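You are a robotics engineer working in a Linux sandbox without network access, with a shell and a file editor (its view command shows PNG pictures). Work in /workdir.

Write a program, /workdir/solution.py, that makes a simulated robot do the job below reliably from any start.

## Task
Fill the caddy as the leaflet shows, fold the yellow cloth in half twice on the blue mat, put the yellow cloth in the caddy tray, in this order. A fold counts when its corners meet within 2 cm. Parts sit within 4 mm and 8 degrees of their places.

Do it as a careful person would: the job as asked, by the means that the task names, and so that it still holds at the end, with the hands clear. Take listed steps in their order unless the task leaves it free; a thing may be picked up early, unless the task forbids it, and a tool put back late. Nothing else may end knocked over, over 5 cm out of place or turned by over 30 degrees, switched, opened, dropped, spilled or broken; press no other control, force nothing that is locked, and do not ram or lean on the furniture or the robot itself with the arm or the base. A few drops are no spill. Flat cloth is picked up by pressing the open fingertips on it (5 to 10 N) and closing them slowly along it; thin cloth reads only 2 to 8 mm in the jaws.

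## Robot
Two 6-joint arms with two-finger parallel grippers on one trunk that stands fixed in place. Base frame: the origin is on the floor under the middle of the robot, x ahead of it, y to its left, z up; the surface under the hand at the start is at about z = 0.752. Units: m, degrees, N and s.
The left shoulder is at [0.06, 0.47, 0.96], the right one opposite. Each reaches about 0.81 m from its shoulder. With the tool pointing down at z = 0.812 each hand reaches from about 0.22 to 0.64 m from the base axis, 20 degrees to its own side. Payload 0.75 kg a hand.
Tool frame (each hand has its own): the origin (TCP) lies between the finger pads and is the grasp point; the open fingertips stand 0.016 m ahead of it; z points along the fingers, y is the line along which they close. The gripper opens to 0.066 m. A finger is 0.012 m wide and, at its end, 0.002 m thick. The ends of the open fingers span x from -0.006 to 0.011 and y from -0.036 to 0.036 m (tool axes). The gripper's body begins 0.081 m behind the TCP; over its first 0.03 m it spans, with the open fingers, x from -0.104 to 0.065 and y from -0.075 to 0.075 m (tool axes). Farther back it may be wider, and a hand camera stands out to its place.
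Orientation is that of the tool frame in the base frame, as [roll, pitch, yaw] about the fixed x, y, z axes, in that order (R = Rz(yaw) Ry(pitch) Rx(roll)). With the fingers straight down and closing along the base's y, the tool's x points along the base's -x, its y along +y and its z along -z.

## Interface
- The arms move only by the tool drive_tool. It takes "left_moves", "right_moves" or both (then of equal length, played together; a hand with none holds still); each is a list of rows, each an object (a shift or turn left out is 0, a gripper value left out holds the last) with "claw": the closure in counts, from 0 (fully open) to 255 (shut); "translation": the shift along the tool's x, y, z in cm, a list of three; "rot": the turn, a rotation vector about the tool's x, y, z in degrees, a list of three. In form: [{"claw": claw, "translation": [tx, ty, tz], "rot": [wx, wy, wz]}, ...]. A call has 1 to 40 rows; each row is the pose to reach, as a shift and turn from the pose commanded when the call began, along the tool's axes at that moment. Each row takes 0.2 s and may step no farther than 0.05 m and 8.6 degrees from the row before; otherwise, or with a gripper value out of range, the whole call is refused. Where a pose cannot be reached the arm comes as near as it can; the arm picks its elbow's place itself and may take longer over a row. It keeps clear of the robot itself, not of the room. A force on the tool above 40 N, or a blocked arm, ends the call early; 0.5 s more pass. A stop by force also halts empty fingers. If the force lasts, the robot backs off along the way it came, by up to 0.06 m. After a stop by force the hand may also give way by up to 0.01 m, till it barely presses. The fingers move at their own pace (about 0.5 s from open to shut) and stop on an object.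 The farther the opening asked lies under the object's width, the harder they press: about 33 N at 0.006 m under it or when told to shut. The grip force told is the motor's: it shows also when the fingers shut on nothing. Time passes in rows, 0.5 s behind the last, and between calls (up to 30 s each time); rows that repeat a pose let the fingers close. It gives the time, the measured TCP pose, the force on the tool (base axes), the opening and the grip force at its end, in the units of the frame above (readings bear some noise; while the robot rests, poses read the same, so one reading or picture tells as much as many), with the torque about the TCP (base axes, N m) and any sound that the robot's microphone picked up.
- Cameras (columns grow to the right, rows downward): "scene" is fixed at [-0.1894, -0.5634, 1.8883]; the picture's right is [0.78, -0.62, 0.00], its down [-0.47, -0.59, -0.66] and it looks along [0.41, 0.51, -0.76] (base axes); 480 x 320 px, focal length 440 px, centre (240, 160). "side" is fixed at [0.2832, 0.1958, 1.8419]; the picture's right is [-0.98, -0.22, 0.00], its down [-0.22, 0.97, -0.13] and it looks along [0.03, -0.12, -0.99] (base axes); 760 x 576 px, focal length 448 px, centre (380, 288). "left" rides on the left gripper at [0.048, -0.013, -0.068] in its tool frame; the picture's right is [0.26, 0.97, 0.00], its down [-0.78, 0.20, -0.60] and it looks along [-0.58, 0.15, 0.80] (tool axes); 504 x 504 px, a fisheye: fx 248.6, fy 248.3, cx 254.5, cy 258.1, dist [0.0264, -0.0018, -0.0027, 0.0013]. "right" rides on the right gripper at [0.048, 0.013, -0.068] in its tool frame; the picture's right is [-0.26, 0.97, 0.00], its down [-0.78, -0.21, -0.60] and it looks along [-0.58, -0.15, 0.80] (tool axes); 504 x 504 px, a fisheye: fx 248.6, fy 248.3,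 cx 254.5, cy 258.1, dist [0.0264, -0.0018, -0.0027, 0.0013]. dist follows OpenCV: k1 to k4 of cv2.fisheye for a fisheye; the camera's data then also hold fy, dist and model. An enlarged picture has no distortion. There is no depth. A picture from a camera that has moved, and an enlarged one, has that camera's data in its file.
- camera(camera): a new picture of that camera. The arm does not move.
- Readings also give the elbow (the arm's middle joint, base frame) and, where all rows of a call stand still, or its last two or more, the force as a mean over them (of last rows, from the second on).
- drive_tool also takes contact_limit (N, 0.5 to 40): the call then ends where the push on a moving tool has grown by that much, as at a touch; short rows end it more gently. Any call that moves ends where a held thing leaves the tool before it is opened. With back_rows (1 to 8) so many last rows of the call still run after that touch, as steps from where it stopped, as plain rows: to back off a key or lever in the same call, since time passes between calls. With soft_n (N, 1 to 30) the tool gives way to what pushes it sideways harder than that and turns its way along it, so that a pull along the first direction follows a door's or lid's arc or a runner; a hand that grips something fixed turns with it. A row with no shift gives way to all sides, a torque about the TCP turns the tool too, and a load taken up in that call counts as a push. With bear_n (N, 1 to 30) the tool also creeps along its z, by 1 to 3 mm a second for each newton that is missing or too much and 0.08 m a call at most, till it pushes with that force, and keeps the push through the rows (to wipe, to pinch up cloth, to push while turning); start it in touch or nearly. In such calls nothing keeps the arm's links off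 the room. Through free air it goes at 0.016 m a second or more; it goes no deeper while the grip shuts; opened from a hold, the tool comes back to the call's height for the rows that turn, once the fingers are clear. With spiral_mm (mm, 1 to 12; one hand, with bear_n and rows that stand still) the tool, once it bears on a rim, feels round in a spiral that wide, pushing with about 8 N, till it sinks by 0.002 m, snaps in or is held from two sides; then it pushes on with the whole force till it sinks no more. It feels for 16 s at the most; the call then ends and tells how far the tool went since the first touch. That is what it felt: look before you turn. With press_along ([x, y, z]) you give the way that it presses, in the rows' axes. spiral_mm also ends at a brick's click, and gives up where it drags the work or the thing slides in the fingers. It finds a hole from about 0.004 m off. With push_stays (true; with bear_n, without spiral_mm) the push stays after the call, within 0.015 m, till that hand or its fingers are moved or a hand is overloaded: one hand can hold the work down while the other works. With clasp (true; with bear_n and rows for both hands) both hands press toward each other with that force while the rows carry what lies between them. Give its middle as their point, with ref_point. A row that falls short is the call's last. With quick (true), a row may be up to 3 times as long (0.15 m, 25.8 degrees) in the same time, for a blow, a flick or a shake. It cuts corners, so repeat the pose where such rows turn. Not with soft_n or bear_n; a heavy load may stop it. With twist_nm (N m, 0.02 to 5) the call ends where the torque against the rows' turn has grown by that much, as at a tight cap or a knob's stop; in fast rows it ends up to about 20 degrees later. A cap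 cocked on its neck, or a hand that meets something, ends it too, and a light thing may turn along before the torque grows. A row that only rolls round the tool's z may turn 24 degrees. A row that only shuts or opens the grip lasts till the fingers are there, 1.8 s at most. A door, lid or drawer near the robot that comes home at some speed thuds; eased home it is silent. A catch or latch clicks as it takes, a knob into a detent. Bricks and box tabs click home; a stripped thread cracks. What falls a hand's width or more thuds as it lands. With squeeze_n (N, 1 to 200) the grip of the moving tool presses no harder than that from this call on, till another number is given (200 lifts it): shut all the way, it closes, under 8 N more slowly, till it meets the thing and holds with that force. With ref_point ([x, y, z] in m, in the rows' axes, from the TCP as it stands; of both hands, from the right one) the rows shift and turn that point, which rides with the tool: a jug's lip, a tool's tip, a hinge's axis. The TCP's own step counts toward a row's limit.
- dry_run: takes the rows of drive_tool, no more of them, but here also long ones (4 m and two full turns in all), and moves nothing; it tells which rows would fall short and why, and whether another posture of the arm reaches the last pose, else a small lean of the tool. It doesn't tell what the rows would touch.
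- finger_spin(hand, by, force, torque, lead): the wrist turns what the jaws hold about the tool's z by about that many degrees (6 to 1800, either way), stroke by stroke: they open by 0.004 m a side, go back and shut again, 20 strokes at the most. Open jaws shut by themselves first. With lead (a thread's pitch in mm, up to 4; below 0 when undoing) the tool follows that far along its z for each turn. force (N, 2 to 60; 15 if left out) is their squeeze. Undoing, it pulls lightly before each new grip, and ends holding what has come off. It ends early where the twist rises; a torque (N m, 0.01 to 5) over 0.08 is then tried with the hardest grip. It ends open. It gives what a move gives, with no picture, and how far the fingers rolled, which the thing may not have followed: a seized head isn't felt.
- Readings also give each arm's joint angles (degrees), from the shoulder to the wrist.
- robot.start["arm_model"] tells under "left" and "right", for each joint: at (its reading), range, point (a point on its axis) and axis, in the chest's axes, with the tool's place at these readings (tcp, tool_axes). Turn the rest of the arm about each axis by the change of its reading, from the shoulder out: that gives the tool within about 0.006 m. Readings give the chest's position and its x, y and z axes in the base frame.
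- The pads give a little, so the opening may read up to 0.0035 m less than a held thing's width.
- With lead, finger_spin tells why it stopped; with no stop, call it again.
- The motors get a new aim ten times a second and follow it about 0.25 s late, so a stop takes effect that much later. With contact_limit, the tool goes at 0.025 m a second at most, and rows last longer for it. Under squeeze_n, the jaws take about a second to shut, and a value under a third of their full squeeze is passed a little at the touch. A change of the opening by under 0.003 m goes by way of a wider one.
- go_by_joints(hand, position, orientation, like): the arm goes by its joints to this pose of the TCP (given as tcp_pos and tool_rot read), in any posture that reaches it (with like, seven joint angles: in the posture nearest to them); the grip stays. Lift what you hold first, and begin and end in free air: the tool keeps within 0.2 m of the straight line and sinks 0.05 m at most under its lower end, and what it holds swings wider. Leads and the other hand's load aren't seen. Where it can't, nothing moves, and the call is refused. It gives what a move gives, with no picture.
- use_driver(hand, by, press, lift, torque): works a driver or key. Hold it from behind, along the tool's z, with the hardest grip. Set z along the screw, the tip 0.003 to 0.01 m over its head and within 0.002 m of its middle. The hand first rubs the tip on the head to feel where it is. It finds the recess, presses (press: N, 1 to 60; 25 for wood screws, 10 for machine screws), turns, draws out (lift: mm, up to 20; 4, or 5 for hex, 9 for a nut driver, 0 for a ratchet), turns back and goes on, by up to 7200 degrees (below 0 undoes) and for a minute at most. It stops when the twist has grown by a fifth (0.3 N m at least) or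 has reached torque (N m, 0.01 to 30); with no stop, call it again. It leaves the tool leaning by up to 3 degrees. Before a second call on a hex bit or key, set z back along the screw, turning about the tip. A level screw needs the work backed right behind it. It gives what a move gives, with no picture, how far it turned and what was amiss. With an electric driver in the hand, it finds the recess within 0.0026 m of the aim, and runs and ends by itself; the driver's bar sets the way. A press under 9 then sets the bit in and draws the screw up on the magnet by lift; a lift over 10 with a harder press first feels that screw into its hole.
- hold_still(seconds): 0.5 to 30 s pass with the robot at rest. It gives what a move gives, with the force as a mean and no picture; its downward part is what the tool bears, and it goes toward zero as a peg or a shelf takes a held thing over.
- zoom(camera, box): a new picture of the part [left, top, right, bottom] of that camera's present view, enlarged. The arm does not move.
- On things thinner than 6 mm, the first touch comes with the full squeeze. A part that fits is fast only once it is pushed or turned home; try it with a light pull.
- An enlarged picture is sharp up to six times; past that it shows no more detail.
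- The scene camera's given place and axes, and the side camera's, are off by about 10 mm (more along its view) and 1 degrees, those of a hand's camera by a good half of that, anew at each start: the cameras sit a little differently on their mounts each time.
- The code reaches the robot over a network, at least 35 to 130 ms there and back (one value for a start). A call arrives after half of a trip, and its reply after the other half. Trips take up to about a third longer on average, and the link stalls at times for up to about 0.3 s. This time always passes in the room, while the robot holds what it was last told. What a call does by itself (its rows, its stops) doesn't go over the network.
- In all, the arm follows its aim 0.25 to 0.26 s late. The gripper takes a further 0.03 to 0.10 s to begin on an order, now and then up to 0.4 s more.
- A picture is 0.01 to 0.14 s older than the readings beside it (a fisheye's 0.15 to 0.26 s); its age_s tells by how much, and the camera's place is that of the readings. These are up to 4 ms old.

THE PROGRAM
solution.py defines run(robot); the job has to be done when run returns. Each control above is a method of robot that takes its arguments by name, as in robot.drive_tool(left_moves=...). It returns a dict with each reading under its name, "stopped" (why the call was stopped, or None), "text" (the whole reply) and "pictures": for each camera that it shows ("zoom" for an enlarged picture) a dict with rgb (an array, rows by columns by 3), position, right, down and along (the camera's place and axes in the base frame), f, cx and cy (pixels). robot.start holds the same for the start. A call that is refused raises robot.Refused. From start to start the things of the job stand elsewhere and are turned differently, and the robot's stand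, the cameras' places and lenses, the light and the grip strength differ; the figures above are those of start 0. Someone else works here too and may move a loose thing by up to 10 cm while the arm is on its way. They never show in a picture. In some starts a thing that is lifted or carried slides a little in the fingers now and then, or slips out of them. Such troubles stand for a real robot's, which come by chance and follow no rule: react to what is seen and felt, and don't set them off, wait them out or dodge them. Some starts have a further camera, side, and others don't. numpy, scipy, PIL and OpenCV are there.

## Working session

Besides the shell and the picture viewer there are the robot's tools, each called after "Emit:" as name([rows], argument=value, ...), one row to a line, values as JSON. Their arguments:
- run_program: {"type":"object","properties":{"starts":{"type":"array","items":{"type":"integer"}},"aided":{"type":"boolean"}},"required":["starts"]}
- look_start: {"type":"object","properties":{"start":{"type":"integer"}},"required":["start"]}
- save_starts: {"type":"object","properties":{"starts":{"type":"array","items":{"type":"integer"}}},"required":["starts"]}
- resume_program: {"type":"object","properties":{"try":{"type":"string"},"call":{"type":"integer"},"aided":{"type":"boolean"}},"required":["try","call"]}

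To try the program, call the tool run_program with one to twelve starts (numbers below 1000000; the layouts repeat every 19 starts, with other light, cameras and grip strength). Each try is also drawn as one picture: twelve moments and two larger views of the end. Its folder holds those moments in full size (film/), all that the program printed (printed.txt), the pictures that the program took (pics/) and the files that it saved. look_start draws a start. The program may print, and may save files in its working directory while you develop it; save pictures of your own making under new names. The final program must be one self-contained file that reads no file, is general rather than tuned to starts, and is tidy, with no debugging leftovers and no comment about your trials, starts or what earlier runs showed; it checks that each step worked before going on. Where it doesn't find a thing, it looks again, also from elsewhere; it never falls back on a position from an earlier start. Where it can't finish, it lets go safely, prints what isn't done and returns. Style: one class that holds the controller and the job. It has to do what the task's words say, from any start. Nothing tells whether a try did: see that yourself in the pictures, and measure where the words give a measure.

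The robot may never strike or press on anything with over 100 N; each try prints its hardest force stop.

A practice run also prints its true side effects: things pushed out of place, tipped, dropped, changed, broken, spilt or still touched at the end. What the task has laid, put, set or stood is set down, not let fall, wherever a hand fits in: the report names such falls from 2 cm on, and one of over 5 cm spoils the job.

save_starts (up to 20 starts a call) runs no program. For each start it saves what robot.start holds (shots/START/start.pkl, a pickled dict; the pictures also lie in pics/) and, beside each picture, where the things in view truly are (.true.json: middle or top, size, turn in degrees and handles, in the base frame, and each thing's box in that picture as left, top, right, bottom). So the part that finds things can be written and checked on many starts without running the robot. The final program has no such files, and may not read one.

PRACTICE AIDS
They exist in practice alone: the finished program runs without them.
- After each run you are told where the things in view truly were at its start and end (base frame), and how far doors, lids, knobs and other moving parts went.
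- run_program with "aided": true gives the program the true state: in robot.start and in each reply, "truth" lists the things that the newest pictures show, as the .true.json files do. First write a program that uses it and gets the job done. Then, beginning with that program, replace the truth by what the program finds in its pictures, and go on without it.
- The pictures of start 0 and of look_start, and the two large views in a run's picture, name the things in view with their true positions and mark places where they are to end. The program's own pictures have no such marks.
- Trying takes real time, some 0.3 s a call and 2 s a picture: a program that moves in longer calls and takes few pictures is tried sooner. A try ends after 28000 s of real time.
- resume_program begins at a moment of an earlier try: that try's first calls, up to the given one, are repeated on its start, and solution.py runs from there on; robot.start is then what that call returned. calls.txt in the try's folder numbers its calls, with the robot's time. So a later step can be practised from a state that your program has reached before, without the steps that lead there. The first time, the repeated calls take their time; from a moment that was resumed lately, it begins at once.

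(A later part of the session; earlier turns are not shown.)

View /workdir/v/a.png

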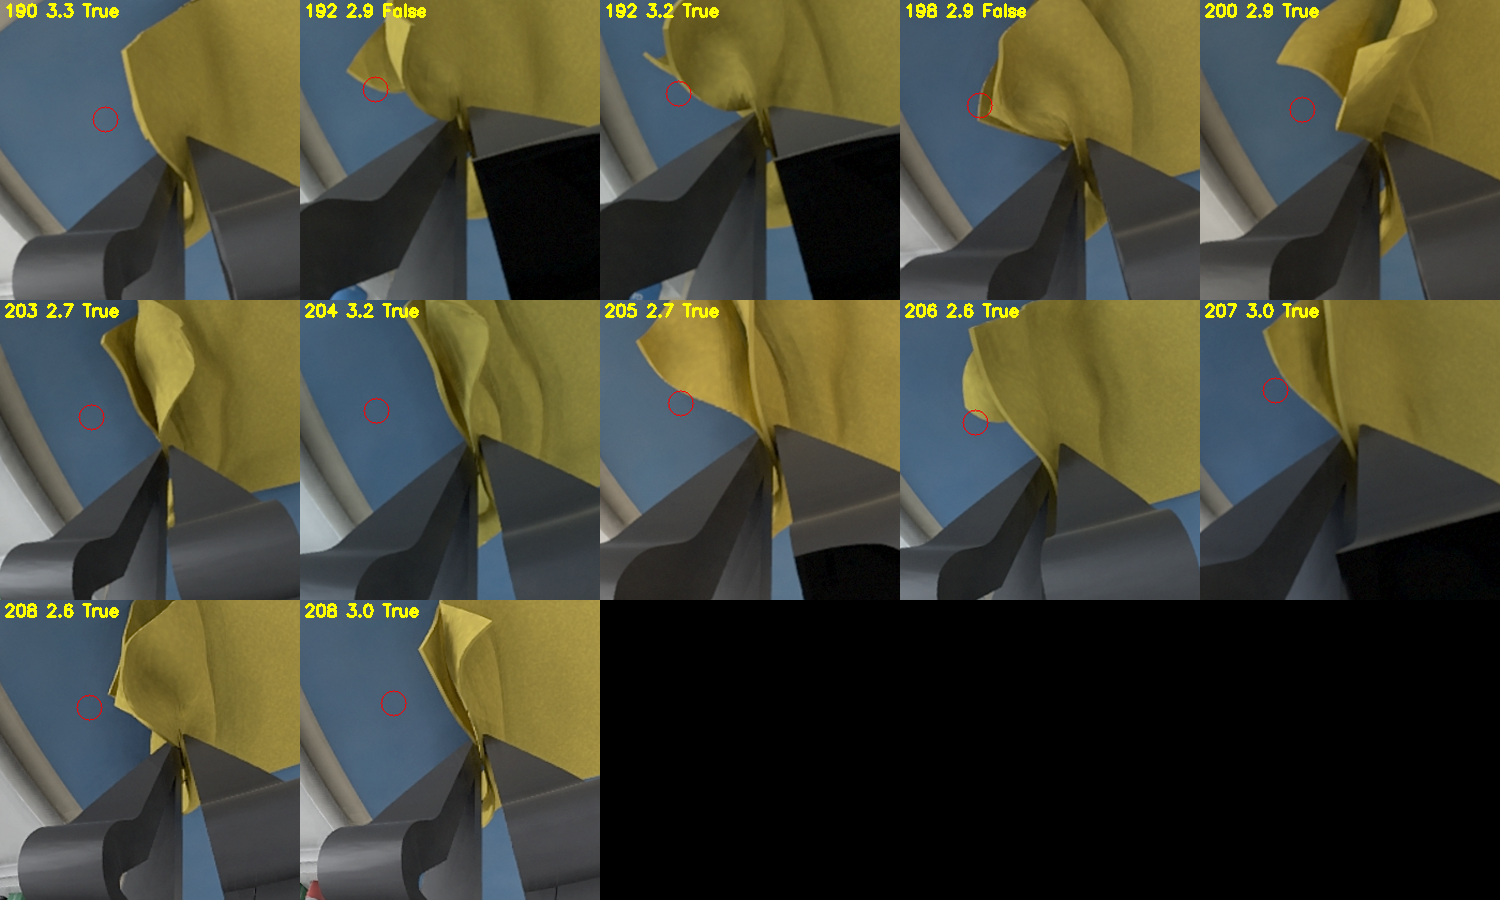

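```bash
cd /workdir; wc -l src/*.py
```

```text
   38 src/a_head.py
  216 src/b_geo.py
  306 src/c_shapes.py
  315 src/d_arm.py
   57 src/e_setup.py
  155 src/f_cloth.py
  365 src/g_items.py
  146 src/h_spread.py
  200 src/i_fold.py
   20 src/z_run.py
 1818 total
```

```bash
cd /workdir; cat src/f_cloth.py src/i_fold.py
```

```text
    # Handling cloth

    def tip(self, hand):
        position, axes = self.pose(hand)
        return position + TIP_AHEAD * axes[:, 2]

    def yaw(self, hand):
        return wrap(heading(self.pose(hand)[1][:, 1]) - 90)

    def leaned(self, hand, point, axes):
        """The tool pose with the fingertips at a point, leaning from some axes no more than the reach needs."""
        for tilt in np.radians(range(85)):
            tilted = rot(tilt * at(along(self.outward(hand, point) - 90), 0)) @ axes
            if np.linalg.norm(point - (WRIST_BEHIND + TIP_AHEAD) * tilted[:, 2] - self.shoulder(hand)) < WRIST_REACH + 0.008:
                return point - TIP_AHEAD * tilted[:, 2], tilted
        raise RuntimeError(f"the {hand} hand cannot reach {np.round(point, 3)}")

    def tip_pose(self, hand, point, yaw):
        return self.leaned(hand, point, frame(yaw))

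    def within_reach(self, hand, pose):
        """A pose, drawn level towards the shoulder as far as the arm's length demands."""
        wrist = pose[0] - WRIST_BEHIND * pose[1][:, 2] - self.shoulder(hand)
        excess = np.linalg.norm(wrist[:2]) - np.sqrt(0.592 ** 2 - wrist[2] ** 2)
        return pose[0] - at(unit(wrist[:2]) * max(excess, 0), 0), pose[1]

    def follow_apart(self, paths, **options):
        """Follow way points unless they would bring the hands together."""
        poses = self.spaced(paths, 0.02)
        count = len(next(iter(poses.values())))
        least = min(hands_apart(*map(self.pose, HANDS)) - 0.002, 0.003)
        if any(hands_apart(*both) < least for both in zip(*[poses.get(hand, [self.pose(hand)] * count) for hand in HANDS])):
            raise RuntimeError("the hands would meet")
        return self.follow(paths, **options)

    def travel(self, hand, pose, clear=0.895, **options):
        """Go to a pose by way of a height that is clear of what stands on the table."""
        position, axes = self.pose(hand)
        way = [self.within_reach(hand, (at(p, clear), r)) for p, r in ((position, axes), pose) if p[2] < clear - 0.005]
        if np.linalg.norm((position - pose[0])[:2]) < 0.04:
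            way = []
        if not self.follow_apart({hand: way + [pose]}, **options):
            raise RuntimeError(f"the {hand} hand was held up")

    def look_at(self, hand, xy, height, yaw=None):
        """A picture of a spot on the table from an open hand, its camera at some height."""
        yaw = self.outward(hand, xy) if yaw is None else yaw
        for tilt in range(0, 60, 2):
            axes = frame(yaw, tilt, self.outward(hand, xy))
            sight = axes @ SIGHT
            position = at(xy, MAT_TOP) - sight * height / -sight[2] - axes @ self.arm[hand].eye
            if np.linalg.norm(position - WRIST_BEHIND * axes[:, 2] - self.shoulder(hand)) < WRIST_REACH:
                break
        self.travel(hand, (position, axes), rest=2, gap=FULL_GAP)
        return self.look(hand)

    def holds(self, hand):
        return GRIP_GAP + 0.0006 < self.gap(hand) < 0.012

    def scoop_poses(self, hand, pin, inward, yaw, gaps, step):
        """Tool poses at several openings with one fingertip over a point and the other a step lower, on the ground before it."""
        rolls = np.minimum(np.arctan2(step, gaps), np.radians(3) if step < 0.003 else step / 0.026)
        points, yaw = self.obstacles(None), yaw + wrap(heading(inward) + 90 - yaw, 180)
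        toward = yaw + 180 * (abs(wrap(yaw - self.outward(hand, pin))) > 90)
        for tilt in range(25):
            poses = []
            for gap, roll in zip(gaps, rolls):
                axes = rot(roll * at(along(heading(inward) - 90), 0)) @ frame(yaw, tilt, toward)
                poses.append((pin + gap / 2 * at(-inward * np.cos(roll), np.sin(roll)) - TIP_AHEAD * axes[:, 2], axes))
            if all(np.linalg.norm(pose[0] - WRIST_BEHIND * pose[1][:, 2] - self.shoulder(hand)) < WRIST_REACH + 0.007
                   and hand_distance(points, pose, gap) > 0.001 for pose, gap in zip(poses, gaps)):
                return poses
        return None

    def fingertips(self, hand, inward):
        """The places of the outer and the inner fingertip."""
        half = self.pose(hand)[1][:, 1] * (self.gap(hand) / 2 + 0.001)
        return self.tip(hand) + np.outer([-1, 1], half * np.sign(half[:2] @ inward))

    def scoop(self, hand, rim, inward, yaw, inside=0.024, layers=1):
        """Pin the cloth with one fingertip and slide the other against its rim; tells if it is held."""
        gaps = np.maximum((inside + 0.01) * np.r_[np.linspace(1, 0, 9), 0, 0], GRIP_GAP)
        for slant in (0, 15, -15, 30, -30, 40, -40):
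            way = along(heading(inward) + slant)
            pin = at(rim + (inward + way) / 2 * inside, ground(rim, self.caddy))
            poses = self.scoop_poses(hand, pin, way, yaw, gaps, self.step[layers])
            if poses:
                break
        else:
            return False
        above = raised(poses[0], 0.025)
        self.travel(hand, above, gap=gaps[0], rest=1)
        self.settle({hand: above}, 0.002)
        # On several layers the hand leads inward, so that the soft arm does not let the pin drag the top one.
        force, lead, stages = (7, 0, 1) if layers == 1 else (self.force[layers], 0.011, 5)
        self.drive({hand: self.joint_path(hand, [raised(poses[0], lift) for lift in (0.018, 0.011, 0.007, 0.004, 0.001, 0.001)])},
                   pushes=[0, 0, 0, 0, force / 2, force])
        self.slips = []
        for rows in np.array_split(np.arange(len(gaps)), stages):
            self.drive({hand: self.joint_path(hand, [(poses[k][0] + at(lead * way, 0.001), poses[k][1]) for k in rows])},
                       gaps[rows], force + 0.3 * (rows % 2))
            self.slip = (pin - self.fingertips(hand, way)[1])[:2] @ way
            lead = np.clip(lead + self.slip, 0, 0.025)
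            self.slips.append(self.slip)
        self.follow({hand: [raised(self.pose(hand), 0.015)]}, pace=0.008, gap=GRIP_GAP, rest=1)
        return self.holds(hand)

    def carry(self, ways, **options):
        """Take the fingertips that hold the cloth through way points, each a position and a yaw."""
        self.carry_poses({hand: [self.tip_pose(hand, np.asarray(point, float), yaw) for point, yaw in way]
                          for hand, way in ways.items()}, **options)

    def carry_poses(self, paths, **options):
        if not self.follow_apart(paths, **options) or not all(self.holds(hand) for hand in paths):
            raise RuntimeError("the cloth slipped or caught")

    def release(self, sweeps, gap=0.028, rise=0.002):
        """Open some hands, sweep each level by some way, which wipes the cloth's tab flat, and lift them."""
        self.jaws(sweeps, gap, 2)
        self.follow({hand: [self.leaned(hand, self.tip(hand) + at(share * sweep * np.ones(2), height), self.pose(hand)[1])
                            for share, height in ((0.3, rise), (1, rise), (1, 0.06))] for hand, sweep in sweeps.items()}, pace=0.015)

    def stroke(self, hand, corner, inward, shift, layers):
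        """Press a corner of the folded cloth flat with the fingertips and slide its top layer over the others."""
        yaw, top = self.outward(hand, corner), ground(corner, self.caddy) + 0.001 * layers
        yaw += wrap(heading(inward) + 90 - yaw, 180)
        # Pushed inward from its very corner, the layer would buckle.
        spot = corner + inward * (self.inset if shift @ inward < 0.003 else 0.04)
        way = [self.tip_pose(hand, at(spot + inside * inward, top + height), yaw) for inside, height in (
            (0.018, 0.032), (0.018, 0.02), (0.013, 0.013), (0.007, 0.008), (0.002, 0.004), (0, 0), (0, 0), (0, 0))]
        self.travel(hand, way[0], gap=0.01, rest=1)
        self.drive({hand: self.joint_path(hand, way[1:])}, pushes=[0, 0, 0, 0, 2, 4, 4])
        goal = aim = self.tip(hand)[:2] + shift
        for _ in range(3):
            if (goal - self.tip(hand)[:2]) @ unit(shift) < 0.002:
                break
            way = [self.tip_pose(hand, at(xy, top), yaw) for xy in np.linspace(self.tip(hand)[:2], aim, 5)[1:]]
            self.drive({hand: self.joint_path(hand, way)}, pushes=[4] * 4)
            aim = aim + goal - self.tip(hand)[:2]
        self.follow({hand: [raised(self.pose(hand), 0.04)]}, pace=0.015)

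    def put_cloth_down(self):
        """Let go of the cloth, laying it on the mat if it is in the air, and take the hands back."""
        for hand in sorted(HANDS, key=self.holds):
            point = self.tip(hand)
            if self.holds(hand) and not self.holds(HANDS[hand == "left"]) and (point[2] > 0.8 or point[1] < -MAT_HALF):
                high, self.cloth_at = max(point[2], 0.95), np.array([-0.06, 0.03 * SIDE[hand]])
                with suppress(RuntimeError):
                    self.follow({hand: [self.tip_pose(hand, spot, self.yaw(hand)) for spot in (
                        at(point, high), at(self.cloth_at - [0.04, 0], high), at(self.cloth_at, 0.785))]})
            with suppress(RuntimeError):
                if self.gap(hand) < 0.012:
                    self.release({hand: 0})
            self.park(hand)

    # Folding the cloth

    def near_ends(self, picture, rim, attempt):
        """The places of two tips on the cloth's near side, one for each hand, after bringing them within reach; or None."""
        ends = [rim[np.argmax(rim @ along(way))] for way in (150, -150)]
        if self.poor_rounds < 2 and self.reach("right", ends[1]) > 0.62 and self.reach("left", ends[1]) < 0.6:
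            self.draw_out(ends[1], along(-125), self.near_right())
            picture, rim = self.find_cloth()
            ends = [rim[np.argmax(rim @ along(way))] for way in (150, -150)]
        if self.poor_rounds < 2 and ends[0][1] - ends[1][1] > 0.12 and max(map(self.reach, HANDS, ends)) < 0.62:
            return ends
        self.poor_rounds = 0
        return self.spread(picture, rim, attempt)

    def take_ends(self, ends):
        """Take one tip of the cloth into each hand, the left one making room for the right; gives the tips as they lay."""
        left = self.take_tip("left", ends[0], along(140), -135)
        apart = self.tip("left")[:2] - ends[1]
        if left and np.linalg.norm(apart) < 0.235:
            self.carry({"left": [(at(ends[1] + 0.245 * unit(apart), 0.81), -140)]}, pace=0.02, rest=1)
        right = left and self.take_tip("right", ends[1], along(-140), 135)
        if not right:
            raise RuntimeError("a corner of the cloth could not be taken")
        return left, right

    def fold_once(self, ends):
        """Draw the cloth out flat by two tips and, if all four corners are flat, fold it; tells if it came to that."""
        self.poor_rounds += 1
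        held = self.take_ends(ends)
        span = self.stretch(FOLD_Y, CORNER_SPAN)
        self.trail(FOLD_Y, span, 0.28, 0.1)
        self.carry(self.pair(FOLD_Y, span, (0.055, 0.857, 100), (0.01, 0.862, 110)), pace=0.02, rest=2)
        tips = [tip_near(self.look(hand), np.array([-0.14, FOLD_Y + SIDE[hand] * CLOTH_SIDE / 2]), along(135 * SIDE[hand]), 0.2)
                for hand in HANDS]
        self.trailing = held, tips
        astray = max(flaw(tips), *(abs(tip.xy[0] + 0.145) / 0.035 for tip in tips))
        if astray < 1.8:
            self.poor_rounds, self.good_rounds = 0, self.good_rounds + 1
        if max(flaw(held), astray) > min(0.8 + 0.15 * self.good_rounds, 2):
            self.lay_down(FOLD_Y, span)
            return False
        self.lay_on(held, tips)
        return True

    def lay_on(self, held, tips):
        """Lay the two held corners on the two that lie on the mat."""
        turn = heading(tips[0].xy - tips[1].xy) - 90
        inward = {hand: along(turn - 45 * SIDE[hand]) for hand in HANDS}
        allowance = 0.006 * along(turn) + 0.004 * along(turn + 90)
        goals = {hand: (at(tip.xy + allowance + corner.tab * inward[hand], MAT_TOP + 0.008), turn - 135 * SIDE[hand])
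                 for hand, corner, tip in zip(HANDS, held, tips)}
        self.carry({hand: [(goal + at(back * along(turn), height), yaw + SIDE[hand] * short) for back, height, short in (
            (0.07, 0.06, 10), (0.025, 0.022, 0), (0, 0, 0))] for hand, (goal, yaw) in goals.items()}, pace=0.018, rest=1)
        self.settle({hand: self.tip_pose(hand, *goal) for hand, goal in goals.items()}, 0.0015)
        self.release({hand: -0.025 * way for hand, way in inward.items()}, 0.022, -0.002)
        self.lowest = [tip.xy - 0.004 * inward[hand] for hand, tip in zip(HANDS, tips)]
        self.cloth_at = (tips[0].xy + tips[1].xy) / 2 + CLOTH_SIDE / 4 * along(turn)

    def look_at_layers(self, hand, corner, outs, layers):
        """Look closely at a corner of the folded cloth, whose sides face two ways; gives what layer_corners does."""
        middle = corner - 0.018 * outs.sum(0)
        self.look_at(hand, middle, 0.18, 0)
        picture = self.close_up(hand, at(middle, MAT_TOP), 0.07)
        corner = tip_near(picture, corner, outs.sum(0), 0.05).xy
        return layer_corners(picture, corner, outs, ground(corner, self.caddy) + 0.002 * layers)

    def even_corner(self, hand, corner, outs, layers, lowest, short, within):
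        """Slide the top layer until it ends a little short of the lowest one at a corner; gives how far apart the layers end."""
        self.make_room(hand)
        for strokes in range(4):
            outer, top, askew = self.look_at_layers(hand, corner, outs, layers)
            if strokes == 0:
                # The lowest layer's corner, seen before the fold, may now be hidden under the others.
                hidden = np.zeros(2) if lowest is None or np.linalg.norm(outer - lowest) > 0.035 else outs @ (outer - lowest)
                lowest = outer - np.maximum(hidden, 0) * ((outs @ (outer - top) < 0.002) | (layers > 2)) @ outs
            shift = lowest - np.asarray(short) @ outs - top
            if askew > 0.016 and layers > 2 or np.linalg.norm(shift) > 0.045:
                return np.inf
            if strokes == 3 or np.linalg.norm(shift) < within and (strokes or layers == 2):
                break
            self.stroke(hand, top, -unit(outs.sum(0)), shift, layers)
        return max(np.linalg.norm(top - lowest) + 0.003, np.linalg.norm(outer - top), np.linalg.norm(outer - lowest))

    def in_tray(self, corners):
        middle, yaw = self.tray()
        return np.abs((corners - middle) @ along([yaw, yaw + 90])).max() < 0.1

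    def folded(self, rim, folds):
        """The cloth's four corners if it lies as a rectangle folded once or twice whose layers can be evened, else None."""
        corners = four_corners(rim)
        sides = np.linalg.norm(corners - np.roll(corners, -1, 0), axis=1)
        self.measured = sides, misshape(rim, corners)
        if np.abs(sides - CLOTH_SIDE / np.tile([folds, 2], 2)).max() > 0.03 or misshape(rim, corners) > 0.025:
            return None
        near = heading(corners[0] - corners[1]) + 90
        left, right = (along([near, near + turn]).T for turn in (-90, 90))
        if folds == 1:
            neat = (self.even_corner("left", corners[0], left, 2, self.lowest[0], (0, -0.002), 0.008) < 0.016
                    and self.even_corner("right", corners[1], right, 2, self.lowest[1], (0, 0.003), 0.006) < 0.016)
        else:
            hand, short = HANDS[int(corners[0, 1] < -0.1)], 0.004 * (self.lowest is None)
            neat = self.even_corner(hand, corners[0], left, 4, self.lowest, (short, short), 0.007) < self.neat
        return corners if neat else None

    def take_side(self, ends, layers, way, bite):
        """Scoop up the right side of the folded cloth some way from its near end; gives its heading and the spot, or None."""
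        self.make_room("right")
        yaw, picture = heading(ends[1] - ends[0]), self.look_at("right", ends.mean(0), 0.2, 0)
        near, far = (tip_near(picture, xy, along(yaw - turn), 0.06).xy for xy, turn in zip(ends, (135, 45)))
        yaw = heading(far - near)
        spot, out = near + way * along(yaw), along(yaw - 90)
        rim = (cloth_outline(picture) - spot) @ np.array([along(yaw), out]).T
        spot = spot + out * rim[(np.abs(rim) < [0.008, 0.03]).all(1), 1].max(initial=-0.01)
        return (yaw, spot) if self.scoop("right", spot, -out, yaw, bite, layers) else None

    def holds_both_layers(self, yaw, spot):
        """Lift the side in the right hand back from its spot to see that no layer stays there; if one does, lay it down again."""
        start, inward = self.tip("right"), along(yaw + 90)
        if self.gap("right") > 0.0025:
            self.carry({"right": [(start + at(0.03 * inward, 0.04), self.yaw("right"))]}, pace=0.02, rest=2)
            if on_cloth(self.snap("right"), spot + 0.012 * inward + disc(0.008)).mean() < 0.2:
                return True
        self.carry({"right": [(at(start, MAT_TOP + 0.008), self.yaw("right"))]}, pace=0.015, rest=1)
        self.release({"right": -0.03 * inward}, 0.024, 0)
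        return False

    def fold_again(self, corners):
        """Draw the strip by its right end till the left one is within reach, and lay the one on the other; tells if it did."""
        way, bite = self.grips[self.regrips % len(self.grips)]
        self.regrips += 1
        grip = self.take_side(corners[1:3], 2, way, bite)
        if not grip or not self.holds_both_layers(*grip):
            return False
        (first, spot), yaw = grip, self.yaw("right")
        # A wide gap means that the layers lie doubled between the fingers, so more of them comes out.
        tab = bite - 0.008 - self.slip + 0.012 * (self.gap("right") > 0.0038)
        pull = np.array([0, max(self.shoulder("right")[1] + 0.52, -0.012) - corners[0, 1]])
        start = at(spot + (bite - self.slip) * along(first + 90), MAT_TOP)
        self.carry({"right": [(start + at(0.15 * pull, 0.06), yaw), (start + at(pull + [0, 0.046], 0.1), yaw)]}, pace=0.02, rest=1)
        ends = corners[[0, 3]] + pull
        picture = self.look_at("left", ends.mean(0), 0.2, 0)
        near, far = (tip_near(picture, xy, along(first + turn), 0.06).xy for xy, turn in zip(ends, (135, 45)))
        self.park("left")
        last = heading(far - near)
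        onward = along(last + 90)
        end = at(near + (way - 0.003) * along(last) - tab * onward, MAT_TOP + 0.012)
        self.carry({"right": [(end + at(-short * onward, height), yaw + last - first) for short, height in (
            (0.125, 0.105), (0.07, 0.062), (0.025, 0.022), (0, 0))]}, pace=0.02, rest=1)
        self.settle({"right": self.tip_pose("right", end, yaw + last - first)}, 0.002, 2)
        self.release({"right": (tab + 0.014) * onward}, 0.024, 0.003)
        self.cloth_at, self.lowest = (near + far) / 2 - CLOTH_SIDE / 4 * onward, near + 0.002 * along(last + 135)
        return True

    def tray(self):
        """The middle of the tray's floor and the caddy's heading."""
        origin, axes = self.caddy
        return origin[:2] + axes[:2, :2] @ TRAY_MIDDLE, heading(axes[:, 0])

    def stow(self, corners):
        """Take the folded cloth by its closed side and draw it over the tray's rim onto its floor."""
        self.locate_caddy()
        self.lowest, bite = None, self.stow_bite
        grip = self.take_side(corners[1:3], 4, CLOTH_SIDE / 4, bite)
        if not grip:
            return
        start, axes, (middle, last) = self.tip("right"), self.pose("right")[1], self.tray()
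        first, tab, onward = grip[0], bite - 0.008 - self.slip, along(last - 90)
        way = [(at(start[:2] + 0.005 * along(first - 90), 0.79), axes)]
        way += [(at(middle + ahead * onward, z), rot(UP * np.radians(last - first)) @ axes) for ahead, z in (
            (-0.125, 0.805), (-0.06, 0.805), (0, 0.795), (0.07 - tab, 0.78), (0.08 - tab, 0.768))
                if ahead > min((start[:2] - middle) @ onward, 0.01)]
        self.carry_poses({"right": [self.leaned("right", *step) for step in way]}, pace=0.015, rest=1)
        self.release({"right": (tab + 0.008) * onward}, 0.024, 0.007)
        self.cloth_at = middle

    def fold_and_stow(self):
        """Work on the cloth step by step, each chosen by a new look at it, until it lies folded twice in the tray."""
        folds = self.poor_rounds = self.good_rounds = self.regrips = 0
        for attempt in range(self.attempts):
            try:
                picture, rim = self.find_cloth(0.3 if folds else 0.38)
                corners = self.folded(rim, folds) if folds else None
                if corners is None and folds:
                    folds = self.regrips = 0
                    self.fetch(picture, rim, attempt)
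                elif corners is None:
                    ends = self.near_ends(picture, rim, attempt)
                    folds = int(bool(ends) and self.fold_once(ends))
                elif folds == 1:
                    folds += self.fold_again(corners)
                elif not self.in_tray(corners):
                    self.stow(corners)
                else:
                    return
            except (RuntimeError, self.robot.Refused) as trouble:
                print(trouble)
                self.poor_rounds += 1
                self.put_cloth_down()
        raise RuntimeError("the cloth does not lie folded twice in the tray")
```

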